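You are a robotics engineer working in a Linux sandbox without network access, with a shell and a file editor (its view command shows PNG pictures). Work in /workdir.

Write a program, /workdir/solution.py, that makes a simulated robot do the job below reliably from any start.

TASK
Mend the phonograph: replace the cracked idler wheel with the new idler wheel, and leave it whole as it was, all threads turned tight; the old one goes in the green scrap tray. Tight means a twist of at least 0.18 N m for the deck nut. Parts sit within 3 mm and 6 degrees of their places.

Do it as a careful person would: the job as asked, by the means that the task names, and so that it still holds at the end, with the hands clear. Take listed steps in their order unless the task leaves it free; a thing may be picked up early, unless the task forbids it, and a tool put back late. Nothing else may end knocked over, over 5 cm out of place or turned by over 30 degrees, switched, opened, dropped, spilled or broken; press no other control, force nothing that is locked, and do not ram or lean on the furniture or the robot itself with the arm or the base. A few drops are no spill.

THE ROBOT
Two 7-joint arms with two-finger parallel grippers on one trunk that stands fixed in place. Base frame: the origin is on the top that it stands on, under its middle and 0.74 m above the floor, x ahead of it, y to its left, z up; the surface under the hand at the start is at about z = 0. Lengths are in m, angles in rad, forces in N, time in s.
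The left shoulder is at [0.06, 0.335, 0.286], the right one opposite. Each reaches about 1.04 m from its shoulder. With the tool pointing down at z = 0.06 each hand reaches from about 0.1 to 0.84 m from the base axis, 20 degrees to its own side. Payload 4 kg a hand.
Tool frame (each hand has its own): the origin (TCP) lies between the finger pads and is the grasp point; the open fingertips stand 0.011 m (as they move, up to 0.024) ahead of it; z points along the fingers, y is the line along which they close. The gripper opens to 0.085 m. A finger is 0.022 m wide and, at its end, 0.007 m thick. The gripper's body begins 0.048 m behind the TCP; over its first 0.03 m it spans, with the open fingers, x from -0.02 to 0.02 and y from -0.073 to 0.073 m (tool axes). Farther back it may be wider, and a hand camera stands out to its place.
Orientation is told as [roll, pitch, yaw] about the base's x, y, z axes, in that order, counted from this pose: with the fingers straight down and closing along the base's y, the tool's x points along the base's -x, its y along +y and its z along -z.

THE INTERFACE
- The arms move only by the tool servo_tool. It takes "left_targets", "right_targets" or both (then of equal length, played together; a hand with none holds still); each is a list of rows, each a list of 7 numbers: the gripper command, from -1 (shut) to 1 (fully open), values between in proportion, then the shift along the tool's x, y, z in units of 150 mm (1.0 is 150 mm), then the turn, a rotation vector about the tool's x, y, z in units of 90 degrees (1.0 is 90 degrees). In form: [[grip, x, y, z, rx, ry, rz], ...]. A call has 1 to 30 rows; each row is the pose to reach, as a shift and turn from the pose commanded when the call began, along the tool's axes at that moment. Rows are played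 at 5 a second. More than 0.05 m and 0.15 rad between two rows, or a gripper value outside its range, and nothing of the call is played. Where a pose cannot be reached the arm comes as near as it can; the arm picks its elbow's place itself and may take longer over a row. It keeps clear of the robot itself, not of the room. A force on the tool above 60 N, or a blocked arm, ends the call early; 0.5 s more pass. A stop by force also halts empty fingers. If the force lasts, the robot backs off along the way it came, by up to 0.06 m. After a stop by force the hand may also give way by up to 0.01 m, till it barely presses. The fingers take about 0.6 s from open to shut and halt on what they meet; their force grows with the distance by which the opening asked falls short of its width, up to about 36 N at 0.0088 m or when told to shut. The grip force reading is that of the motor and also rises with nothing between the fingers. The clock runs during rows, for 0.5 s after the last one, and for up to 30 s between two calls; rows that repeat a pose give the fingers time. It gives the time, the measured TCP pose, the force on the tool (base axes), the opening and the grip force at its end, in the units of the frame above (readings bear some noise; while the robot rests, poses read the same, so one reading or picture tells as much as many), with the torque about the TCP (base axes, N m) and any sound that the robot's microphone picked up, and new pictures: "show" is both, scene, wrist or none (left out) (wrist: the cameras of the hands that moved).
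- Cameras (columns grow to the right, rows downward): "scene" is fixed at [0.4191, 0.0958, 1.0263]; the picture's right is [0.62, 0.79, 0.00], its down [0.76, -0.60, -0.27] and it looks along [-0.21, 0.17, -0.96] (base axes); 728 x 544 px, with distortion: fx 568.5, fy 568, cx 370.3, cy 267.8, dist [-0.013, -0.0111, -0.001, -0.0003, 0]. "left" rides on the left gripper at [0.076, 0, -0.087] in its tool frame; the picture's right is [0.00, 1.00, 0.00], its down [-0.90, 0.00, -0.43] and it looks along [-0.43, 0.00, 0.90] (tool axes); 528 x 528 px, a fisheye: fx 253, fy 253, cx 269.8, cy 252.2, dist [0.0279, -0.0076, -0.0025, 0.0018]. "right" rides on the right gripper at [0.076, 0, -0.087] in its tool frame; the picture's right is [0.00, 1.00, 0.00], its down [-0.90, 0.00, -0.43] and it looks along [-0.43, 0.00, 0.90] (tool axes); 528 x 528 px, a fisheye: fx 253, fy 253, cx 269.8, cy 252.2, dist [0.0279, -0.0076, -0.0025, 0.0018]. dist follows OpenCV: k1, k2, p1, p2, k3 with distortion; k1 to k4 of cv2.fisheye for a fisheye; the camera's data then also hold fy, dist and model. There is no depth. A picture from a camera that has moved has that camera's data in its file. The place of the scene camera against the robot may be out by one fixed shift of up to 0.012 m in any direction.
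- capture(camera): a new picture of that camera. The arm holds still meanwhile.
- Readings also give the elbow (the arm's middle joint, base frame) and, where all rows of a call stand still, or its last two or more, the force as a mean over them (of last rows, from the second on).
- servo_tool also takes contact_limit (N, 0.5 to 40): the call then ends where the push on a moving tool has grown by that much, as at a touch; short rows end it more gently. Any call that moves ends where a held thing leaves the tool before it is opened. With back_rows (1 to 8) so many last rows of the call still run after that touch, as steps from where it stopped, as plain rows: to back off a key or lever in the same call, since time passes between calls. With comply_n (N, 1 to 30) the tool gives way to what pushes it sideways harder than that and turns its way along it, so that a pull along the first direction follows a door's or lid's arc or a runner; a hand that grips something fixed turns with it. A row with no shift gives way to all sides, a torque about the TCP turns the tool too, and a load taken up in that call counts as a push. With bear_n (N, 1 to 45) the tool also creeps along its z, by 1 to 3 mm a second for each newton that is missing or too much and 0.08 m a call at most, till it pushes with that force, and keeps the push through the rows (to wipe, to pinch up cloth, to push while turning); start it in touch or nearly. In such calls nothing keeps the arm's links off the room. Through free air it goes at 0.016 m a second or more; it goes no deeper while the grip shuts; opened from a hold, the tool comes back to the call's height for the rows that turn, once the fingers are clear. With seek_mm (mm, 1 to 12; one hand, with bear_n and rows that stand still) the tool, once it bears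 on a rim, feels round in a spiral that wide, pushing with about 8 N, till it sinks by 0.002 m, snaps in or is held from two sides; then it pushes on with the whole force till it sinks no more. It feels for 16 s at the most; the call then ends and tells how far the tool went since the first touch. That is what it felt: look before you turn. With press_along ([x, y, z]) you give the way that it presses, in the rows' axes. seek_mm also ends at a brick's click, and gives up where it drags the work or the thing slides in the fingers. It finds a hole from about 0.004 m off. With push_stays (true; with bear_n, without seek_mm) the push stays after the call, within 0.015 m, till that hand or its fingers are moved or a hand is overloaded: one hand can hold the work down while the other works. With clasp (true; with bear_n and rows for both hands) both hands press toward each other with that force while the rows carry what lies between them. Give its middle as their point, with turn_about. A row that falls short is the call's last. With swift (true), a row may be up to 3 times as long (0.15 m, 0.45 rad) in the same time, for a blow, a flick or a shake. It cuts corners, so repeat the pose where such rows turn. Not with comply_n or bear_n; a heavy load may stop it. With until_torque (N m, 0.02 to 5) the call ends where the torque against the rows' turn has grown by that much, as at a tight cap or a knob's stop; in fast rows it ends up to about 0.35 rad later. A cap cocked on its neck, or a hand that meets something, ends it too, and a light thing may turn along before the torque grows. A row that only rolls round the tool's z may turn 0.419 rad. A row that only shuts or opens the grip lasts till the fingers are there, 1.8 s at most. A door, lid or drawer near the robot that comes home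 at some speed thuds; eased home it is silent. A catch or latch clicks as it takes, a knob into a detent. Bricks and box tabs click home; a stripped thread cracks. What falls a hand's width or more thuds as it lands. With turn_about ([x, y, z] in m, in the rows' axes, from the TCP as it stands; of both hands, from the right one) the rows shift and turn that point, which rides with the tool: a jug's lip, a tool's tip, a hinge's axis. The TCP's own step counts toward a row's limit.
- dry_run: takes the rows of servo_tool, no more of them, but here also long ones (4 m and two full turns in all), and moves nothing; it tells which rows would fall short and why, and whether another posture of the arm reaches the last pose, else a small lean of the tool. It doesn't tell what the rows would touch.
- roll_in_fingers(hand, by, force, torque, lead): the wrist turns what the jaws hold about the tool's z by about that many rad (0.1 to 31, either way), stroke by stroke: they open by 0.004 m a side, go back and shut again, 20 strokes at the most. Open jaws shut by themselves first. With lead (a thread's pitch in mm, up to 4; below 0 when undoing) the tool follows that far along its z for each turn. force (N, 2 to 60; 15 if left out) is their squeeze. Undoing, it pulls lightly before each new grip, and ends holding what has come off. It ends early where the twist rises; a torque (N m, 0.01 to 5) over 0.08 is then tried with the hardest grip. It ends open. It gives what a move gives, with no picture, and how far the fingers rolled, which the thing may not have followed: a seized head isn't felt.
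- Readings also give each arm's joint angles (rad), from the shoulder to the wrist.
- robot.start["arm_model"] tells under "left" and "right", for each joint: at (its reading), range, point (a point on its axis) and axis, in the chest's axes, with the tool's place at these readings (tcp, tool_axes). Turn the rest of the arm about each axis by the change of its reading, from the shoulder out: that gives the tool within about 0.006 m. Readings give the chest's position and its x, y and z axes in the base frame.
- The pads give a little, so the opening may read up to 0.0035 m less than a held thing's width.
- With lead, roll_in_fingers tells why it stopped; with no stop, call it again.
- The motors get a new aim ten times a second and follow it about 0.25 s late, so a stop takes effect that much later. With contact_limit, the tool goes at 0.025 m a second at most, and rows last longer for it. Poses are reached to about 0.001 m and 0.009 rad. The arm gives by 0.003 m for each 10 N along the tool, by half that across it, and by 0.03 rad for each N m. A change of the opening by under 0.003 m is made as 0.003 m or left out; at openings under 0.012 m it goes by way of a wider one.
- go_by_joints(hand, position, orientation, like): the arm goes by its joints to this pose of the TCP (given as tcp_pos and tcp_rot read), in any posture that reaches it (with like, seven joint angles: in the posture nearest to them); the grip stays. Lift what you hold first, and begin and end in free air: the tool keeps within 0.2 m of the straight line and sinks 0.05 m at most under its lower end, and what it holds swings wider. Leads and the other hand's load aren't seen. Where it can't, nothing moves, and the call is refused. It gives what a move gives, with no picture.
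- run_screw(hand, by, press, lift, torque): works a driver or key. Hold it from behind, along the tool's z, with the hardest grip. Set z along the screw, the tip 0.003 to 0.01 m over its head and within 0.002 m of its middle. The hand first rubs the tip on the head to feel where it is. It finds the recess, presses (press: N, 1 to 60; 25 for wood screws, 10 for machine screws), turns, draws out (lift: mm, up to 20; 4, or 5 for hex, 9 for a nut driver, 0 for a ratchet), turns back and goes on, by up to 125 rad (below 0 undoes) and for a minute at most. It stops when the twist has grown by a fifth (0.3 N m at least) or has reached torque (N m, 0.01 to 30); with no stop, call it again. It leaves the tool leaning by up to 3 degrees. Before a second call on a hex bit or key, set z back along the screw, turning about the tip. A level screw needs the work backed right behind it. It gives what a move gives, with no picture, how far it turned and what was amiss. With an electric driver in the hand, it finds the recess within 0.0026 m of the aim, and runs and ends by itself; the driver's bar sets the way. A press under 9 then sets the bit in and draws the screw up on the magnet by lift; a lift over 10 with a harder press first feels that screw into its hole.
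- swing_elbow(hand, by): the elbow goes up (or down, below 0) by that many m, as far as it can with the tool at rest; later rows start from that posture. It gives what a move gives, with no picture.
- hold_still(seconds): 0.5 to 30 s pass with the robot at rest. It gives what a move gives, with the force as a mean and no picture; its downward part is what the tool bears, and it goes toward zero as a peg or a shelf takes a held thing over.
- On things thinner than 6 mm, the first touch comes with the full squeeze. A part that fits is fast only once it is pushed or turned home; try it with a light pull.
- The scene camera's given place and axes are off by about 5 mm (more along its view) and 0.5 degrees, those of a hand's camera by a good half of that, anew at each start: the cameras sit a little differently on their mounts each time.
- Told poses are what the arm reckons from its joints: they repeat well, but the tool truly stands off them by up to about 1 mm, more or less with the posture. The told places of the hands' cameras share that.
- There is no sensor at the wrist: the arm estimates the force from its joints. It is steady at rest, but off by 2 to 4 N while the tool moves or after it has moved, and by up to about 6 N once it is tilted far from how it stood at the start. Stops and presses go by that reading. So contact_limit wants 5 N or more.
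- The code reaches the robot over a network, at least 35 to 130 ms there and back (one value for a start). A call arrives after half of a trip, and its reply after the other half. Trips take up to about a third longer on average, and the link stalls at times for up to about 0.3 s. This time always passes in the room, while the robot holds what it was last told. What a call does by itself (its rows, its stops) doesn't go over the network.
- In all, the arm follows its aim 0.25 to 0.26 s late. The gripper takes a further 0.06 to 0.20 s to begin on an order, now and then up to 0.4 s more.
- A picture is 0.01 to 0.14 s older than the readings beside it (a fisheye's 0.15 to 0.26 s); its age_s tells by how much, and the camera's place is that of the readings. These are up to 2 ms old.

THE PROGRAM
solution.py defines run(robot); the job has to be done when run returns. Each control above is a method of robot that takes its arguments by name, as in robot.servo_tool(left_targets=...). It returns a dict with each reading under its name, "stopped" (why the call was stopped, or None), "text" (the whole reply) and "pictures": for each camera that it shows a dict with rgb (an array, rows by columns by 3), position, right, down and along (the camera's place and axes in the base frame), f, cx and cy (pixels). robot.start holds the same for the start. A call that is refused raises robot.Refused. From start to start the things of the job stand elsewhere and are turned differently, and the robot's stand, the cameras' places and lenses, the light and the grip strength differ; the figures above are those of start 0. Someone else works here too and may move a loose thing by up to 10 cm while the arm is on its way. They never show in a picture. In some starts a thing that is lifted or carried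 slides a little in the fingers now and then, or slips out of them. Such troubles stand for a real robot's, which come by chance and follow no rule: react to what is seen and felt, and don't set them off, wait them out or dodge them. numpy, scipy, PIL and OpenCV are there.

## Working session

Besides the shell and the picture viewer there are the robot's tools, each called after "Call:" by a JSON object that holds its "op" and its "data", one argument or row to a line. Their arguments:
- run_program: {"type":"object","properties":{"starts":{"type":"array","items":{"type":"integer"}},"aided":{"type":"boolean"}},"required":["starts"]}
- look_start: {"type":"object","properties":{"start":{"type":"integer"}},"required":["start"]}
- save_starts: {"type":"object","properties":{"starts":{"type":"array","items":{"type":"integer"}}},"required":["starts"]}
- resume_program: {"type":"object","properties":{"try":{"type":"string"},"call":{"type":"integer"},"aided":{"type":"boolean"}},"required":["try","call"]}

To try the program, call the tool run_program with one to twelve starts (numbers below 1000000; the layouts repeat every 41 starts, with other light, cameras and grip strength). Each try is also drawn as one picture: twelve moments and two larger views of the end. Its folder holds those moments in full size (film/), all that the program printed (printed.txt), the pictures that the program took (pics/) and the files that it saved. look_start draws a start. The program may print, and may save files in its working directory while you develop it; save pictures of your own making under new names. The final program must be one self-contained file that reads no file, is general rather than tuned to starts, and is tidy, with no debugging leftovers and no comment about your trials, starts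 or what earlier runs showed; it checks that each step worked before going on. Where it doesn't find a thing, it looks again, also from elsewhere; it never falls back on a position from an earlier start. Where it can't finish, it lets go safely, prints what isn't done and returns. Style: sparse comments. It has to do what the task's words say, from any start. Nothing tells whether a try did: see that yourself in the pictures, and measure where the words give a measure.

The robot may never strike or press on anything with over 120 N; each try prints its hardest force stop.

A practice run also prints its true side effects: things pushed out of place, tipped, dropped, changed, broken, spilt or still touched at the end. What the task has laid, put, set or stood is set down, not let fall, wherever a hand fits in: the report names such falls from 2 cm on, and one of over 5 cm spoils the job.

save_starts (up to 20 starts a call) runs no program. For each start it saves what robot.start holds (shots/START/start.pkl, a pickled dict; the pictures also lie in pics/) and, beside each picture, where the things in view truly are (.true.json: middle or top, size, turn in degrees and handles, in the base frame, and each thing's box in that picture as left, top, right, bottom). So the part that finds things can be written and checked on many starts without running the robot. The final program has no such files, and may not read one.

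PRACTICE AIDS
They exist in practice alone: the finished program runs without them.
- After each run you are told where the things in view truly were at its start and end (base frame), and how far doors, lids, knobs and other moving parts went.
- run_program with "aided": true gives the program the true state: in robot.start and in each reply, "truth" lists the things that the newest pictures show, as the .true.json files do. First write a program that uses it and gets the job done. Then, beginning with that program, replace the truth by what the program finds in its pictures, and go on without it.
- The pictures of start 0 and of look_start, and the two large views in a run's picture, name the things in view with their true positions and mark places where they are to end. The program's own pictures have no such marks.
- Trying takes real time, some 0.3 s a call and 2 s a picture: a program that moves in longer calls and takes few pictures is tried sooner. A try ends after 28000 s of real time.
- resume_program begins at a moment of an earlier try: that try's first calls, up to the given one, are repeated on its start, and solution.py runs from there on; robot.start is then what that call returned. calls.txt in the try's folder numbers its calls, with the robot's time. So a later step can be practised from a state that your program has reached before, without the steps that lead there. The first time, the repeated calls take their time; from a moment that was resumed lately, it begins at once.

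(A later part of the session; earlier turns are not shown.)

```bash
cd /workdir; cat dev/fa.sh dev/g.sh; grep -n "^##\|^!!" runs/029_start116/log.txt | cut -c1-260 | tail -32
```

```text
#!/bin/bash
# fa.sh run firstcall lastcall [width] : all lines between call numbers
awk -v a=$2 -v b=$3 '/^[0-9]+ /{n=$1} n>=a&&n<=b' runs/$1/log.txt | sed -E 's/ gf [0-9.]+ q3,7 [-0-9.]+ [-0-9.]+//; s/stopped in row ([0-9]+) \((left|right) hand\): the force on the tool changed.*/STOP\1/; s/; the commanded pose.*//; s/, /,/g' | cut -c1-${4:-170}
#!/bin/bash
dev/fa.sh $1 $2 $3 400 | sed -E 's/fit\/thread_on\///; s/the (left|right) tool went since the first touch//; s/stopped in row [0-9]+ \((left|right) hand\)//' | grep -v "${4:-/settle\| settle}" | cut -c1-175
103:## LOC {'name': 'adaptor ring', 'ns': [74, 76, 78, 80], 'around': [0.4016, 0.0076, 0.1224], 'reach': 0.2, 'true': [0.402, 0.036, 0.0, -1.693], 'tilt': 0} => tilt 0 err [-0. -0.] [(16.9, 0), (11.8, 3), (4.0, 27)]
116:## LOC {'name': 'adaptor ring', 'ns': [82, 84, 86, 88], 'around': [0.4018, 0.0356, -0.0002], 'reach': 0.04, 'true': [0.402, 0.036, 0.0, -1.693], 'tilt': 0} => tilt 0 err [-0. -0.] [(20.5, 0), (16.9, 0), (16.3, 1)]
117:## PLAN adaptor ring table -> table right lean 0 turn 345 [ 0.42 -0.03  0.   -7.46]
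130:## DONE adaptor ring table 196.2
131:## PLAN platter table -> table left lean -4 turn 292 [ 0.34  0.62  0.   -7.2 ]
151:## DONE platter table 233.1
152:## PLAN rear nut table -> table left lean 0 turn 7 [ 0.37  0.47  0.   -2.6 ]
192:## DROP rear nut row 4 of 16
193:!! Trying again: the rear nut is no longer in the hand.
209:## LOC {'name': 'rear nut', 'ns': [159, 161, 163, 165], 'around': [0.3785, 0.4234, 0.1224], 'reach': 0.2, 'true': [0.425, 0.469, -0.007, 0.6109], 'tilt': 44} => tilt 44 err [-0. -0.] [(18.4, 44), (18.1, 45), (17.5, 47)]
223:## LOC {'name': 'rear nut', 'ns': [167, 170, 172, 174], 'around': [0.4298, 0.469, 0.0037], 'reach': 0.04, 'true': [0.425, 0.469, -0.007, 0.6109], 'tilt': 44} => tilt 46 err [-0. -1.] [(18.0, 46), (17.9, 43), (12.7, 41)]
224:## RESCUE rear nut ('left', 0.025, 0.014, 'L', 8, -36, array([ 0.37,  0.47,  0.  , -2.41]))
247:## LOC {'name': 'rear nut', 'ns': [186, 188, 190, 192], 'around': [0.3699, 0.4689, 0.0], 'reach': 0.2, 'true': [0.37, 0.469, 0.0, 1.0821], 'tilt': 0} => tilt 0 err [-0. -0.] [(17.4, 0), (15.8, 0), (14.5, 4)]
260:## LOC {'name': 'rear nut', 'ns': [194, 196, 198, 200], 'around': [0.3699, 0.4689, -0.0004], 'reach': 0.04, 'true': [0.37, 0.469, 0.0, 1.0821], 'tilt': 0} => tilt 0 err [-0. -1.] [(21.5, 0), (17.4, 1), (16.9, 0)]
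261:## PLAN rear nut table -> table left lean 0 turn 22 [ 0.37  0.47  0.   -2.36]
273:## DONE rear nut table 444.0
274:## PLAN front nut table -> table right lean 0 turn 7 [ 0.15  0.14  0.   -1.88]
393:## DROP front nut row 8 of 17
394:!! Trying again: the front nut is no longer in the hand.
410:## LOC {'name': 'front nut', 'ns': [331, 333, 335, 337], 'around': [0.1471, 0.1341, 0.1217], 'reach': 0.2, 'true': None, 'tilt': None} => tilt 180 err  [(10.3, 180), (7.3, 15), (7.2, 0)]
423:## LOC {'name': 'front nut', 'ns': [339, 341, 343, 345], 'around': [0.131, 0.1814, 0.0138], 'reach': 0.04, 'true': None, 'tilt': None} => tilt 180 err  [(12.1, 180), (5.9, 173), (4.1, 0)]
424:## RESCUE front nut ('right', 0.025, 0.014, 'L', 12, 12, array([ 0.15,  0.14,  0.  , -3.04]))
431:!! Trying again: the front nut is no longer in the hand.
446:## LOC {'name': 'front nut', 'ns': [355, 357, 359, 361], 'around': [0.1309, 0.1816, 0.051], 'reach': 0.2, 'true': [0.136, 0.175, 0.0, -2.4784], 'tilt': 180} => tilt 180 err [ 0. -0.] [(12.5, 180), (8.7, 0), (8.6, 175)]
459:## LOC {'name': 'front nut', 'ns': [363, 365, 367, 369], 'around': [0.1362, 0.1749, 0.0142], 'reach': 0.04, 'true': [0.136, 0.175, 0.0, -2.4784], 'tilt': 180} => tilt 180 err [ 0. -0.] [(11.9, 180), (4.6, 173), (4.3, 0)]
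460:## RESCUE front nut ('left', 0.025, 0.014, 'L', -48, 40, array([ 0.57,  0.54,  0.  , -2.42]))
472:!! Trying again: the fingers meet something at the front nut.
494:## LOC {'name': 'front nut', 'ns': [390, 393, 395, 397], 'around': [0.1361, 0.1894, 0.0078], 'reach': 0.2, 'true': [0.136, 0.175, 0.0, -2.4784], 'tilt': 180} => tilt 180 err [ 0. -0.] [(12.0, 180), (11.8, 180), (7.7, 174)]
507:## LOC {'name': 'front nut', 'ns': [399, 401, 403, 405], 'around': [0.1363, 0.1749, 0.0142], 'reach': 0.04, 'true': [0.136, 0.175, 0.0, -2.4784], 'tilt': 180} => tilt 180 err [-0.  0.] [(11.4, 180), (6.1, 174), (4.1, 0)]
508:## RESCUE front nut ('left', 0.025, 0.014, 'L', -32, 56, array([0.46, 0.69, 0.  , 1.18]))
522:!! Trying again: the left hand finds no way.
523:!! Stopped: there is no place for the front nut. Not done: front nut to the table, deck plate to the table, keeper cap to the table, old wheel to the tray, new wheel to the seat, keeper cap to the seat, deck plate to the seat, front nut to the seat, rear n
```

View /workdir/runs/029_start116/film.png

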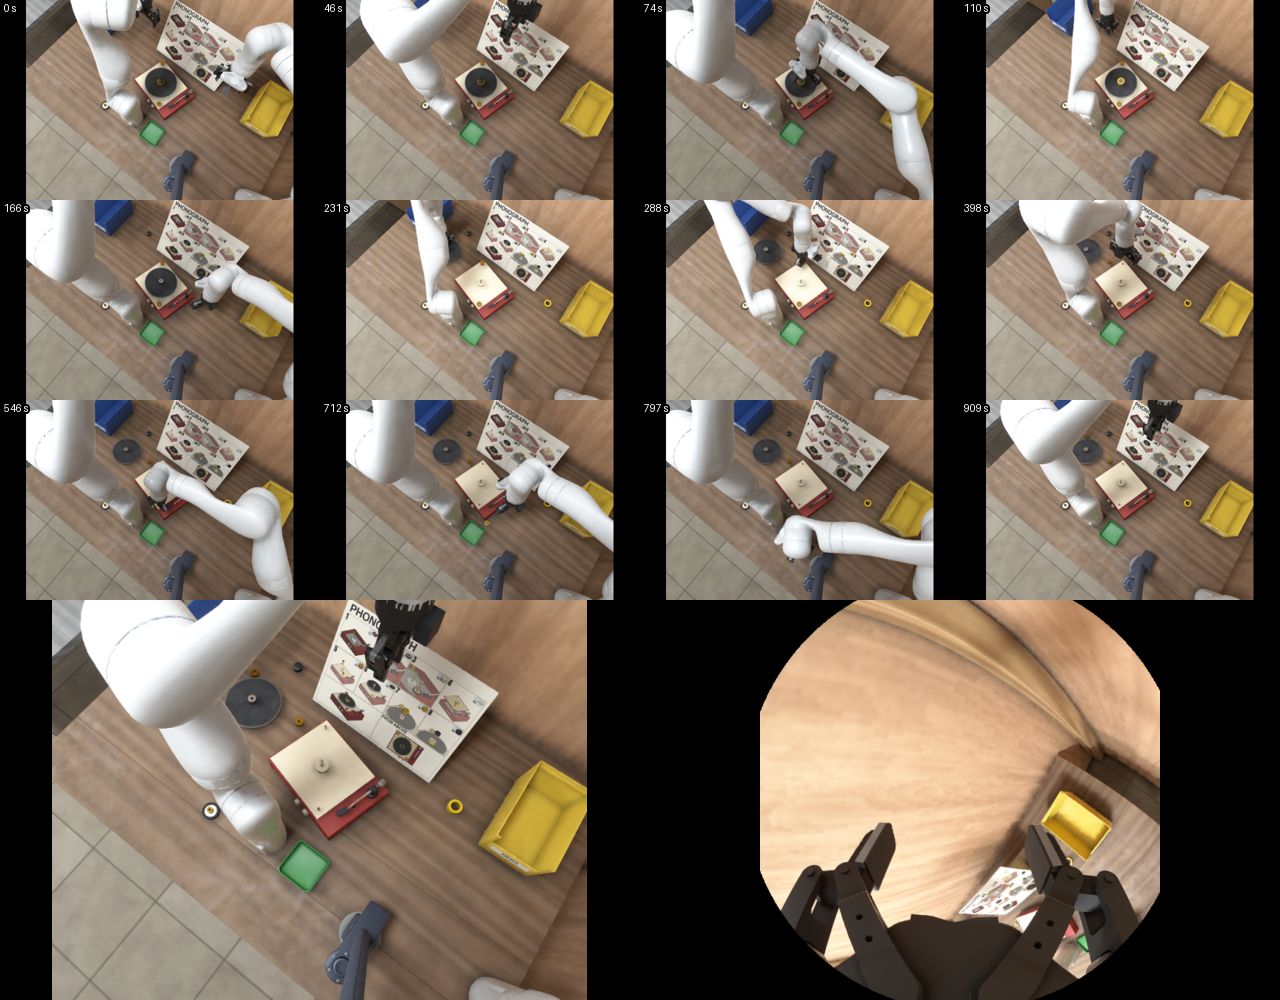

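```bash
cd /workdir && dev/fa.sh 029_start116 345 352 200; echo; dev/fa.sh 029_start116 369 388 200; echo; dev/fa.sh 029_start116 405 422 220; cat runs/029_start116/printed.txt | tail -5; ls runs/029_start116 | grep -v pkl
```

```text
345 674.4 search/look_round/views_of/look
   fit front nut moved [0. 0. 0.] 0.0 sup 0.0 
   fit front nut moved [-2.8  1.3  0. ] 0.0 sup 0.11 
   fit front nut moved [1.4 2.8 0. ] 0.0 sup 0.0 
   fit front nut moved [1.8 2.9 0. ] 0.0 sup 0.17 
## LOC {'name': 'front nut','ns': [339,341,343,345],'around': [0.131,0.1814,0.0138],'reach': 0.04,'true': None,'tilt': None} => tilt 180 err  [(12.1,180),(5.9,173),(4.1,0)]
## RESCUE front nut ('right',0.025,0.014,'L',12,12,array([ 0.15, 0.14, 0.  ,-3.04]))
346 695.9 rescue/go/gets_to/travel/_play_drop r 15 [0.1304,0.1829,0.0783] [0.002,0.211,-2.358] F [-0.3,-0.4,-0.4] Tz -0.12 w 0.0396 
347 697.3 rescue/sink/settle/_play_drop r 4 [0.1308,0.1829,0.0529] [0.002,0.211,-2.36] F [0.6,-1.0,0.9] Tz 0.01 w 0.0396 
348 698.3 rescue/sink/settle/_play_drop r 2 [0.1316,0.1819,0.053] [0.002,0.211,-2.36] F [0.4,-0.6,0.2] Tz -0.05 w 0.0396 
349 700.3 rescue/sink/shift/_play_drop r 7 [0.1308,0.1816,0.0276] [0.002,0.211,-2.36] F [-0.1,-1.2,1.0] Tz 0.21 w 0.0396 
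350 701.4 rescue/lift/grip/_play_drop r 1 [0.1309,0.1816,0.0277] [0.002,0.211,-2.36] F [0.0,-1.3,1.2] Tz 0.2 w 0.0256 
351 703.9 rescue/lift/shift/_play_drop r 10 [0.1311,0.1818,0.0787] [0.0,0.211,-2.36] F [0.3,-0.5,0.0] Tz 0.01 w 0.0 stopped in row 10 (right hand): the held thing left the tool
!! Trying again: the front nut is no longer in the hand.
352 704.9 recover/grip/_play_drop r 1 [0.1309,0.1817,0.0783] [0.0,0.21,-2.36] F [0.0,1.2,1.5] Tz 0.06 w 0.012 

369 737.7 search/look_round/views_of/look
   fit front nut moved [0. 0. 0.] 0.0 sup 0.0 est-true [46.  82.3 65. ] yaw 35.5 tilt 180
   fit front nut moved [-1.3  1.7  0. ] 0.0 sup 0.13 est-true [44.7 84.  65. ] yaw 35.5 tilt 180
   fit front nut moved [2.8 2.1 0. ] 0.0 sup 0.0 est-true [48.8 84.4 65. ] yaw 35.5 tilt 180
   fit front nut moved [-2.7 -0.2  0. ] 0.0 sup 0.18 est-true [43.3 82.1 65. ] yaw 35.5 tilt 180
## LOC {'name': 'front nut','ns': [363,365,367,369],'around': [0.1362,0.1749,0.0142],'reach': 0.04,'true': [0.136,0.175,0.0,-2.4784],'tilt': 180} => tilt 180 err [ 0. -0.] [(11.9,180),(4.6,173),(4.3,0
## RESCUE front nut ('left',0.025,0.014,'L',-48,40,array([ 0.57, 0.54, 0.  ,-2.42]))
370 753.7 use/go/gets_to/travel/_play_drop r 23 [0.3628,-0.2395,0.4699] [0.0,-0.002,1.576] F [-0.5,0.9,-0.4] Tz 0.03 w 0.0848 
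371 756.5 use/fold/jump r 0 [0.4491,-0.3304,0.7612] [-0.853,0.29,1.813] F [-0.2,2.3,-1.2] Tz -0.15 w 0.0848 
372 759.1 use/unfold/jump l 0 [0.3597,0.2401,0.4697] [0.0,0.0,-1.572] F [1.3,-0.5,1.5] Tz 0.02 w 0.0852 
373 765.7 rescue/go/gets_to/travel/_play_drop l 30 [0.1365,0.1642,0.1101] [-0.001,-0.843,1.572] F [0.4,0.2,0.0] Tz -0.06 w 0.0396 
374 766.9 rescue/go/gets_to/travel/_play_drop l 3 [0.1365,0.1646,0.0762] [0.0,-0.839,1.572] F [0.7,-0.1,1.4] Tz 0.0 w 0.0396 
375 768.2 rescue/sink/settle/_play_drop l 4 [0.1365,0.1632,0.0515] [-0.002,-0.839,1.572] F [-0.6,-3.1,2.5] Tz -0.06 w 0.0396 
376 769.2 rescue/sink/settle/_play_drop l 2 [0.1363,0.1633,0.0515] [-0.002,-0.836,1.571] F [0.4,-4.9,2.7] Tz -0.14 w 0.0396 
377 770.2 rescue/sink/settle/_play_drop l 2 [0.1362,0.1634,0.0515] [-0.003,-0.833,1.569] F [0.2,-7.3,3.0] Tz -0.2 w 0.04 
378 771.1 rescue/sink/settle/_play_drop l 2 [0.1362,0.1634,0.0516] [-0.003,-0.833,1.569] F [0.0,-7.2,3.1] Tz -0.21 w 0.04 
379 772.1 rescue/sink/settle/_play_drop l 2 [0.1361,0.1635,0.0516] [-0.004,-0.831,1.567] F [0.1,-9.5,3.1] Tz -0.27 w 0.04 
380 773.2 rescue/sink/shift/_play_drop l 7 [0.1359,0.1635,0.0495] [-0.007,-0.834,1.571] F [-0.9,-1.5,1.1] Tz -0.22 w 0.0396 STOP3
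!! Trying again: the fingers meet something at the front nut.
381 774.6 recover/grip/_play_drop l 1 [0.1358,0.1632,0.0495] [-0.007,-0.833,1.571] F [-1.1,-0.8,1.1] Tz -0.23 w 0.0512 
382 775.8 recover/shift/_play_drop l 3 [0.1363,0.1637,0.0753] [-0.007,-0.833,1.571] F [0.0,0.6,0.5] Tz -0.28 w 0.0516 
383 777.4 search/look_round/use/go/gets_to/raise_elbow l 0 [0.136,0.1639,0.0748] [-0.007,-0.833,1.571] F [-0.3,-0.1,0.8] Tz -0.23 w 0.0516 
384 784.1 search/look_round/use/go/gets_to/travel/_play_drop l 30 [0.354,0.234,0.4592] [-0.002,-0.024,-1.663] F [1.2,-0.9,0.1] Tz -0.04 w 0.0852 
385 785.3 search/look_round/use/go/gets_to/travel/_play_drop l 3 [0.3602,0.2402,0.4693] [-0.005,0.001,-1.571] F [2.0,0.2,0.7] Tz 0.02 w 0.0852 
386 787.9 search/look_round/use/fold/jump l 0 [0.4493,0.3303,0.7608] [0.861,0.284,-1.81] F [1.3,-0.2,0.7] Tz -0.14 w 0.0852 
387 790.6 search/look_round/use/unfold/jump r 0 [0.36,-0.2401,0.4698] [0.002,-0.002,1.573] F [1.2,-0.1,0.7] Tz 0.23 w 0.0848 
388 797.2 search/look_round/views_of/gets_to/travel/_play_drop r 30 [0.0174,0.1294,0.1886] [0.0,-0.005,-1.478] F [0.0,0.0,0.7] Tz 0.06 w 0.0848 

405 828.7 search/look_round/views_of/look
   fit front nut moved [0. 0. 0.] 0.0 sup 0.0 est-true [46.  82.3 65. ] yaw 35.5 tilt 180
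   fit front nut moved [0. 0. 0.] 0.0 sup 0.0 est-true [46.  82.3 65. ] yaw 35.5 tilt 180
   fit front nut moved [2.8 2.8 0. ] 0.0 sup 0.0 est-true [48.8 85.1 65. ] yaw 35.5 tilt 180
   fit front nut moved [-2.2 -3.7  0. ] 0.0 sup 0.27 est-true [43.9 78.6 65. ] yaw 35.5 tilt 180
## LOC {'name': 'front nut','ns': [399,401,403,405],'around': [0.1363,0.1749,0.0142],'reach': 0.04,'true': [0.136,0.175,0.0,-2.4784],'tilt': 180} => tilt 180 err [-0.  0.] [(11.4,180),(6.1,174),(4.1,0)]
## RESCUE front nut ('left',0.025,0.014,'L',-32,56,array([0.46,0.69,0.  ,1.18]))
406 847.9 use/go/gets_to/travel/_play_drop r 23 [0.3585,-0.2413,0.4687] [-0.002,0.0,1.565] F [0.0,0.5,-1.0] Tz 0.08 w 0.0848 
407 850.9 use/fold/jump r 0 [0.4496,-0.3303,0.7606] [-0.857,0.288,1.808] F [0.2,0.2,0.3] Tz -0.06 w 0.0848 
408 853.6 use/unfold/jump l 0 [0.3595,0.2398,0.4695] [-0.002,0.0,-1.569] F [1.0,0.6,0.5] Tz 0.0 w 0.0852 
409 860.2 rescue/go/gets_to/travel/_play_drop l 30 [0.1788,0.1639,0.2133] [-0.002,-0.44,1.922] F [0.8,0.6,1.6] Tz -0.02 w 0.0396 
410 862.9 rescue/go/gets_to/travel/_play_drop l 11 [0.1352,0.1722,0.0783] [-0.002,-0.562,1.174] F [1.5,0.1,0.7] Tz -0.17 w 0.0396 
411 864.3 rescue/sink/settle/_play_drop l 4 [0.136,0.1723,0.0538] [0.0,-0.562,1.174] F [1.2,-0.1,1.5] Tz 0.11 w 0.0396 
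412 865.3 rescue/sink/settle/_play_drop l 2 [0.1342,0.1712,0.0538] [-0.001,-0.56,1.175] F [1.3,0.2,1.3] Tz 0.07 w 0.0396 
413 867.2 rescue/sink/shift/_play_drop l 7 [0.1344,0.1715,0.0287] [0.0,-0.562,1.175] F [1.5,-0.1,1.4] Tz -0.09 w 0.0396 
414 868.2 rescue/lift/grip/_play_drop l 1 [0.1345,0.1716,0.0291] [0.0,-0.562,1.175] F [2.0,-0.2,2.7] Tz -0.15 w 0.024 
415 870.8 rescue/lift/shift/_play_drop l 10 [0.1346,0.1716,0.0784] [-0.002,-0.562,1.175] F [-0.1,0.0,-0.2] Tz -0.15 w 0.024 
416 877.6 rescue/set_down/go/gets_to/travel/_play_drop l 30 [0.3929,0.233,0.2505] [0.004,0.143,-2.943] F [1.8,-0.2,-0.1] Tz 0.06 w 0.024 
417 884.9 rescue/set_down/go/gets_to/travel/_play_drop l 30 [0.4763,0.6525,0.2518] [-0.002,0.928,-0.553] F [1.2,-1.6,1.6] Tz -0.17 w 0.024 the left wrist leant on something,up to 95 N | hardest press of base,trunk or arm
418 887.0 rescue/set_down/go/gets_to/travel/_play_drop l 11 [0.4631,0.6705,0.1546] [-0.023,0.983,-0.431] F [2.0,0.8,-1.1] Tz -0.04 w 0.024 the left wrist leant on something,up to 198 N | hardest press of base,trunk or ar
!! Trying again: the left hand finds no way.
!! Stopped: there is no place for the front nut. Not done: front nut to the table,deck plate to the table,keeper cap to the table,old wheel to the tray,new wheel to the seat,keeper cap to the seat,deck plate to the seat,
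419 900.4 withdraw/shift/_play_drop l 30 [0.4661,0.6698,0.0655] [-0.012,0.972,-0.42] F [1.2,0.8,2.1] Tz 0.11 w 0.024 the left wrist leant on something,up to 75 N | hardest press of base,trunk or arm so far: 175 N | stopp
420 901.6 withdraw/let_go/grip/_play_drop l 1 [0.4653,0.6686,0.0673] [-0.024,0.974,-0.429] F [1.8,0.5,3.4] Tz 0.05 w 0.0392 the left wrist leant on something,up to 38 N | hardest press of base,trunk or arm so far: 175 N
421 903.5 withdraw/let_go/shift/_play_drop l 2 [0.4519,0.6684,0.0746] [-0.039,0.981,-0.44] F [2.1,-0.1,1.4] Tz -0.02 w 0.0392 the left wrist leant on something,up to 49 N | hardest press of base,trunk or arm so far: 175 
422 908.6 withdraw/go/gets_to/travel/_play_drop l 23 [0.3596,0.24,0.4703] [0.002,0.002,-1.574] F [1.6,0.1,0.8] Tz -0.06 w 0.0392 hardest press of base,trunk or arm so far: 175 N
[380] Trying again: the fingers meet something at the front nut.
   front nut: 11 tilt 180 err [-0.  0.] true z 0.0 tilt 180
[418] Trying again: the left hand finds no way.
[418] Stopped: there is no place for the front nut. Not done: front nut to the table, deck plate to the table, keeper cap to the table, old wheel to the tray, new wheel to the seat, keeper cap to the seat, deck plate to the seat, front nut to the seat, rear nut to the seat, platter to the seat, adaptor ring to the seat, spindle cap to the seat
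end 908.6 s 422 calls, cpu 99
calls.txt
film
film.png
log.txt
pics
printed.txt
solution.py
```

```bash
cd /workdir && cat src/b_arm.py src/e_bench.py
```

```text
# ---------------------------------------------------------------- arm and hand

SHOULDER = {"left": np.array([0.06, 0.33, 0.286]), "right": np.array([0.06, -0.33, 0.286])}
UPPER_ARM, FOREARM, WRIST = 0.4208, 0.3143, 0.3095
JOINT_SIGN = {"left": np.array([-1, 1, 1, 1, 1, 1, 1]), "right": np.array([1, 1, -1, 1, -1, 1, -1])}
FULL_OPENING = 0.085
CAMERA_PLACE = np.array([0.076, 0.0, -0.087])


def forward(hand, joints):
    """TCP, tool axes, elbow and wrist for these joint angles."""
    q = np.asarray(joints, float) * JOINT_SIGN[hand]
    r = turn(2, q[..., 0]) @ turn(1, q[..., 1])
    elbow = SHOULDER[hand] + UPPER_ARM * r[..., 2]
    r = r @ turn(2, q[..., 2]) @ turn(1, q[..., 3])
    wrist = elbow + FOREARM * r[..., 2]
    r = r @ turn(2, q[..., 4]) @ turn(1, q[..., 5]) @ turn(2, q[..., 6] + np.pi)
    return wrist + WRIST * r[..., 2], r, elbow, wrist


def inverse(hand, pos, rot):
    """Joint angles of the posture with the highest elbow."""
    d = pos - WRIST * rot[..., 2] - SHOULDER[hand]
    span = np.linalg.norm(d, axis=-1)
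    azimuth = np.arctan2(d[..., 1], d[..., 0])
    bend = np.arccos(np.clip((span**2 - UPPER_ARM**2 - FOREARM**2) / (2 * UPPER_ARM * FOREARM), -1, 1))
    lift = np.arccos(d[..., 2] / span) - np.arctan2(FOREARM * np.sin(bend), UPPER_ARM + FOREARM * np.cos(bend))
    m = np.swapaxes(turn(2, azimuth) @ turn(1, lift + bend), -1, -2) @ rot @ turn(2, np.pi)
    q5 = np.arctan2(m[..., 1, 2], m[..., 0, 2])
    q6 = np.arccos(np.clip(m[..., 2, 2], -1, 1))
    m = np.swapaxes(turn(2, q5) @ turn(1, q6), -1, -2) @ m
    q7 = np.arctan2(m[..., 1, 0], m[..., 0, 0])
    return np.stack([azimuth, lift, 0 * lift, bend, q5, q6, q7], -1) * JOINT_SIGN[hand]


def arm_spine(hand, joints):
    """Points along the arm from its foot to the gripper's body."""
    pos, rot, elbow, wrist = forward(hand, joints)
    bends = [SHOULDER[hand] * [1, 1, 0.18], SHOULDER[hand], elbow, wrist, pos - 0.08 * rot[:, 2]]
    return np.vstack([np.linspace(a, b, 8) for a, b in zip(bends, bends[1:])])


def tool_axes(yaw, lean):
    """Fingers down, turned about the vertical by yaw and leant about their closing line."""
    return turn(2, yaw) @ FLIP @ turn(1, lean)


def ready_pose(hand):
    side = np.sign(SHOULDER[hand][1])
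    return np.array([0.36, 0.24 * side, 0.47]), tool_axes(-side * np.pi / 2, 0.0)


def fingertip(opening):
    """How far the fingertips stand ahead of the TCP."""
    return np.sqrt(0.0571**2 - (opening / 2 - 0.005) ** 2) - 0.0325


# ---------------------------------------------------------------- room to move
# A solid is a box (middle, axes, half sides) whose plan is rounded outward by a radius.

CARRY_HEIGHT = 0.122
LOOK_HEIGHT = 0.05
PADS = 24
MAP_STEP, MAP_CELLS = 0.01, 60


def block(pose, x, y, z, radius=0.0):
    low, high = np.transpose([x, y, z])
    return carry(pose, (low + high) / 2), turn(2, pose[3]), (high - low) / 2, radius


def post(pose, centre, radius, top):
    return block(pose, [centre[0]] * 2, [centre[1]] * 2, (0, top), radius)


def part_solids(part, pose):
    x, y = part.half
    return [block(pose, (-x, x), (-y, y), (0, part.slab), part.radius), post(pose, (0, 0), part.width / 2, part.height)]


def fallen_solids(part, foot, rot):
    pieces = [((0, 0), *drum) for drum in part.shape.drums] + [(part.half, 0, 0, part.slab)] * part.is_plate
    return [(foot + (low + high) / 2 * rot[:, 2], rot, np.array([*half, (high - low) / 2]), radius)
            for half, radius, low, high in pieces]


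ROBOT_SOLIDS = [
    post(ORIGIN, (0, 0), 0.055, 0.06),
    block(ORIGIN, (-0.1, 0.076), (-0.027, 0.027), (0.06, 0.103), 0.003),
    (np.array([-0.11, 0, 0.5]), turn(1, -0.264), np.array([0, 0, 0.42]), 0.03),
    *(post(ORIGIN, SHOULDER[hand], 0.06, 0.33) for hand in HANDS),
]


def gaps(points, solids):
    """The distance from each point to the nearest solid, up to 0.16."""
    flat = points.reshape(-1, 3)
    low, high = flat.min(0, initial=np.inf), flat.max(0, initial=-np.inf)
    nearest = np.full(len(flat), 0.16)
    for middle, axes, half, radius in solids:
        extent = abs(axes) @ half + radius + 0.16
        if np.any(middle + extent < low) or np.any(middle - extent > high):
            continue
        x, y, z = (abs((flat - middle) @ axes) - half).T
        plan = np.hypot(np.maximum(x, 0), np.maximum(y, 0)) + np.minimum(np.maximum(x, y), 0) - radius
        distance = np.hypot(np.maximum(plan, 0), np.maximum(z, 0)) + np.minimum(np.maximum(plan, z), 0)
        nearest = np.minimum(nearest, distance)
    return nearest.reshape(points.shape[:-1])


def hand_balls(opening):
    """Balls (x, y, z, radius) in the tool's frame that cover the hand; the first PADS are the finger pads."""
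    tip, y = fingertip(opening), opening / 2
    pad = lattice([-0.007, 0, 0.007], [y + 0.004], tip - np.array([0.004, 0.012, 0.02, 0.028]), [0.004])
    finger = np.vstack([
        lattice([-0.006, 0.006], [y + 0.008], [tip - 0.035], [0.008]),
        lattice([-0.006, 0.006], [y + 0.016], [tip - 0.043], [0.009]),
        lattice([-0.007, 0.007], [y + 0.023], [tip - 0.053], [0.011]),
        lattice([-0.006, 0.006], [y / 2 + 0.038], [tip - 0.072], [0.014]),
        [[0, y / 2 + 0.018, -0.04, 0.012], [0, 0.054, -0.07, 0.018], [0, 0.054, -0.09, 0.018], [0.056, 0.028, -0.145, 0.022]],
    ])
    body = [[0, 0, -0.08, 0.036], [-0.03, 0, -0.095, 0.025], [0.05, 0, -0.11, 0.02], [0.082, 0, -0.1, 0.023],
            *([0, 0, z, 0.046] for z in np.linspace(-0.115, -WRIST, 6))]
    return np.vstack([pad, pad * [1, -1, 1, 1], finger, finger * [1, -1, 1, 1], body])


def arm_solids(hand, joints, opening):
    pos, rot, _, _ = forward(hand, joints)
    balls = [(pos + rot @ ball[:3], ball[3]) for ball in hand_balls(opening)[PADS:]]
    balls += [(centre, 0.055) for centre in arm_spine(hand, joints)[8:-2]]
    return [(centre, np.eye(3), radius * UP, radius) for centre, radius in balls]


def strain(joints):
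    """A cost for a posture: small where it is easy, infinite where it is out of reach."""
    azimuth, _, _, bend, roll, pitch, twist = np.moveaxis(abs(joints), -1, 0)
    able = (azimuth < 2.4) & (bend > 0.33) & (bend < 2.46) & (roll < 2.0) & (pitch > 0.15) & (pitch < 1.97) & (twist < 2.45)
    cost = 0.15 * twist**2 + 2 * ramp(twist, 1.8, 2.45) + ramp(bend, 0.7, 0.33) + ramp(bend, 2.3, 2.46)
    return np.where(able, cost, np.inf)


def bearing(hand, pos):
    d = np.asarray(pos)[..., :2] - SHOULDER[hand][:2]
    return np.arctan2(d[..., 1], d[..., 0]), np.linalg.norm(d, axis=-1)


def yaw_for(hand, pos, twist):
    """The tool's yaw at which the last joint stands at this twist from its middle."""
    return bearing(hand, pos)[0] - np.pi - twist


def twist_for(hand, pos, yaw):
    return wrap(yaw_for(hand, pos, yaw))


def grasp_pose(part, foot, yaw, lean):
    """The tool's place and axes when it holds the part whose foot is here."""
    rot = tool_axes(yaw, lean)
    aside = 0.012 * np.sin(lean)
    height = part.hold + 0.004 * np.cos(lean) + (0.011 - abs(aside)) * abs(np.sin(lean))
    pinch = foot[..., :3] + np.multiply.outer(height, UP)
    return pinch + np.asarray(aside)[..., None] * rot[..., 0] - (fingertip(part.width) - 0.004) * rot[..., 2], rot


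class Bench:
    """What is known of the table and the things on it."""

    def __init__(self):
        self.parts = make_parts()
        self.case = self.tray = self.leaflet = None
        self.bins = []
        self.map_centre = self.room = self.doubt = None

    def seat_of(self, part):
        return np.array([*carry(self.case, part.seat), self.case[3]])

    def pose_of(self, part):
        return self.seat_of(part) + [0, 0, min(part.undone, THREAD), 0] if part.seated else part.pose

    def case_edges(self):
        deck, platter = self.parts["deck plate"], self.parts["platter"]
        shown = [CASE_OUTSIDE] if deck.seated else [CASE_OUTSIDE, CASE_INSIDE]
        for part in self.parts.values():
            covered = part.seat[2] < deck.seat[2] and deck.seated or part.fastening == "thread" and not platter.seated
            if part.seated and not covered:
                shown.append(part.seated_edges + [*part.seat[:2], 0, 0, part.seat[2], part.seat[2], 0, 0, 0])
        return np.vstack(shown)

    def solids(self, hand=None, without=()):
        found = ROBOT_SOLIDS + self.bins + [post(ORIGIN, SHOULDER[other], 0.075, 0.8) for other in HANDS if hand and other != hand]
        case = self.case
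        if case is not None:
            found += [block(case, x, y, (0, top)) for x, y, top in [
                ((-0.11, 0.16), (-0.1, 0.1), CASE_FLOOR), ((-0.11, -0.098), (-0.1, 0.1), 0.055), ((0.098, 0.16), (-0.1, 0.1), 0.055),
                ((-0.11, 0.16), (-0.1, -0.088), 0.055), ((-0.11, 0.16), (0.088, 0.1), 0.055), ((0.02, 0.07), (-0.113, -0.1), 0.04),
                ((0.123, 0.148), (-0.055, 0.04), 0.096), ((0.12, 0.15), (0.04, 0.11), 0.106)]]
            found += [post(case, (0, 0), 0.028, 0.04), post(case, (0, 0), 0.0035, 0.1055), post(case, (0.081, 0), 0.004, 0.04)]
            found += [post(case, stud, radius, top) for stud in STUDS for radius, top in ((0.003, 0.071), (0.007, 0.055))]
            left_out = [part.name for part in without if part]
            for name, part in self.parts.items():
                if name not in left_out and part.lie:
                    found += fallen_solids(part, *part.lie)
                elif name not in left_out and self.pose_of(part) is not None:
                    found += part_solids(part, self.pose_of(part))
        if self.tray is not None:
            found.append(block(self.tray, (-0.05, 0.05), (-0.05, 0.05), (0, TRAY_FLOOR)))
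            for side in (-0.047, 0.047):
                found += [block(self.tray, (-0.05, 0.05), (side, side), (0, 0.022), 0.003),
                          block(self.tray, (side, side), (-0.05, 0.05), (0, 0.022), 0.003)]
        if self.leaflet is not None:
            page = turn(2, self.leaflet[3]) @ turn(0, -np.arctan2(0.16, 0.265))
            found += [(carry(self.leaflet, [0, -0.0165, 0.1325]), page, np.array([0.21, 0.001, 0.168]), 0.014),
                      block(self.leaflet, (-0.21, 0.21), (0.0, 0.1), (0, 0.15), 0.014)]
        return found

    def look_up(self, chart, points):
        cells = (points[..., :2] - self.map_centre) / MAP_STEP + MAP_CELLS
        return ndimage.map_coordinates(chart, np.moveaxis(cells, -1, 0), order=1)

    def off_the_table(self, views, points):
        """Whether the points lie past the table's front edge or far off, where the walls look like its top."""
        yaws, depths = self.case[3] + np.radians(np.arange(-44, 45)), np.arange(-0.56, -0.08, 0.005)
        strip = lattice(depths, np.linspace(-0.45, 0.45, 31), [0.0])[:, [1, 0, 2]]
        profile = top_view(views, "wood", self.case[:3] + strip @ np.swapaxes(turn(2, yaws), 1, 2), 0.5)
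        profile = profile.reshape(len(yaws), len(depths), -1).mean(2)
        steps = profile[:, 4:] - profile[:, :-4] + 0.2 * (profile[:, 3:-1] - profile[:, 1:-3])
        i, j = np.unravel_index(np.argmax(steps), steps.shape)
        offsets = points - self.case[:3]
        past = (offsets @ turn(2, yaws[i])[:, 1] < depths[j + 2]) & (steps[i, j] > 0.35)
        return past | (offsets @ turn(2, self.case[3])[:, 1] > 0.32) | (np.linalg.norm(offsets, axis=-1) > 0.57)

    def chart(self, views):
        """Maps the bins, how far each place lies inside the table's rim, and where its wood did not show."""
        self.map_centre = self.case[:2].copy()
        grid = floor_grid(self.map_centre, 2 * MAP_CELLS, MAP_STEP / 2)
        surely = np.max([top_view([view], "table", grid, 0.0) for view in views], 0)
        bare = cv2.medianBlur(surely * top_view(views, "wood", grid, 0.0), 5)[::2, ::2] > 0.4
        bare[gaps(grid[::2, ::2] + 0.01 * UP, self.solids()) < 0.05] = True
        bare[self.off_the_table(views, grid[::2, ::2])] = False
        top = np.zeros(bare.shape, np.uint8)
        cv2.fillConvexPoly(top, cv2.convexHull(np.argwhere(ndimage.binary_opening(bare, iterations=4).T).astype(np.int32)), 1)
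        self.room = ndimage.distance_transform_edt(np.pad(top, 1))[1:-1, 1:-1] * MAP_STEP
        self.doubt = ndimage.gaussian_filter(1.0 - bare, 4)
        self.bins = []
        for tone in ("blue", "yellow"):
            seen = np.minimum(*(top_view(views, tone, grid + z * UP, 0.0) for z in (0.0, 0.06))) > 0.5
            labels, count = ndimage.label(ndimage.binary_opening(seen, iterations=3))
            for label in range(1, count + 1):
                (x, y), size, angle = cv2.minAreaRect(grid[labels == label][:, :2].astype(np.float32))
                if min(size) > 0.05:
                    self.bins.append((np.array([x, y, 0.07]), turn(2, np.radians(angle)), np.array([*size, 0.14]) / 2, 0.03))


def clearance(hand, pos, rot, opening, solids, load=None):
    """For each pose: the posture's cost, and the room round the pads and round the rest of the arm and its load."""
    joints = inverse(hand, pos, rot)
    _, _, elbow, wrist = forward(hand, joints)
    balls = hand_balls(opening)
    if load is not None:
        balls = np.vstack([balls, np.c_[load, np.zeros(len(load))]])
    points = pos[..., None, :] + balls[:, :3] @ np.swapaxes(rot, -1, -2)
    links = [wrist + share * (elbow - wrist) for share in (0.25, 0.5, 0.75, 1.0)]
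    points = np.concatenate([points, np.stack(links, -2)], -2)
    room = np.minimum(gaps(points, solids), points[..., 2] + 0.002) - np.r_[balls[:, 3], [0.055] * len(links)]
    return strain(joints), room[..., :PADS].min(-1), room[..., PADS:].min(-1)
```

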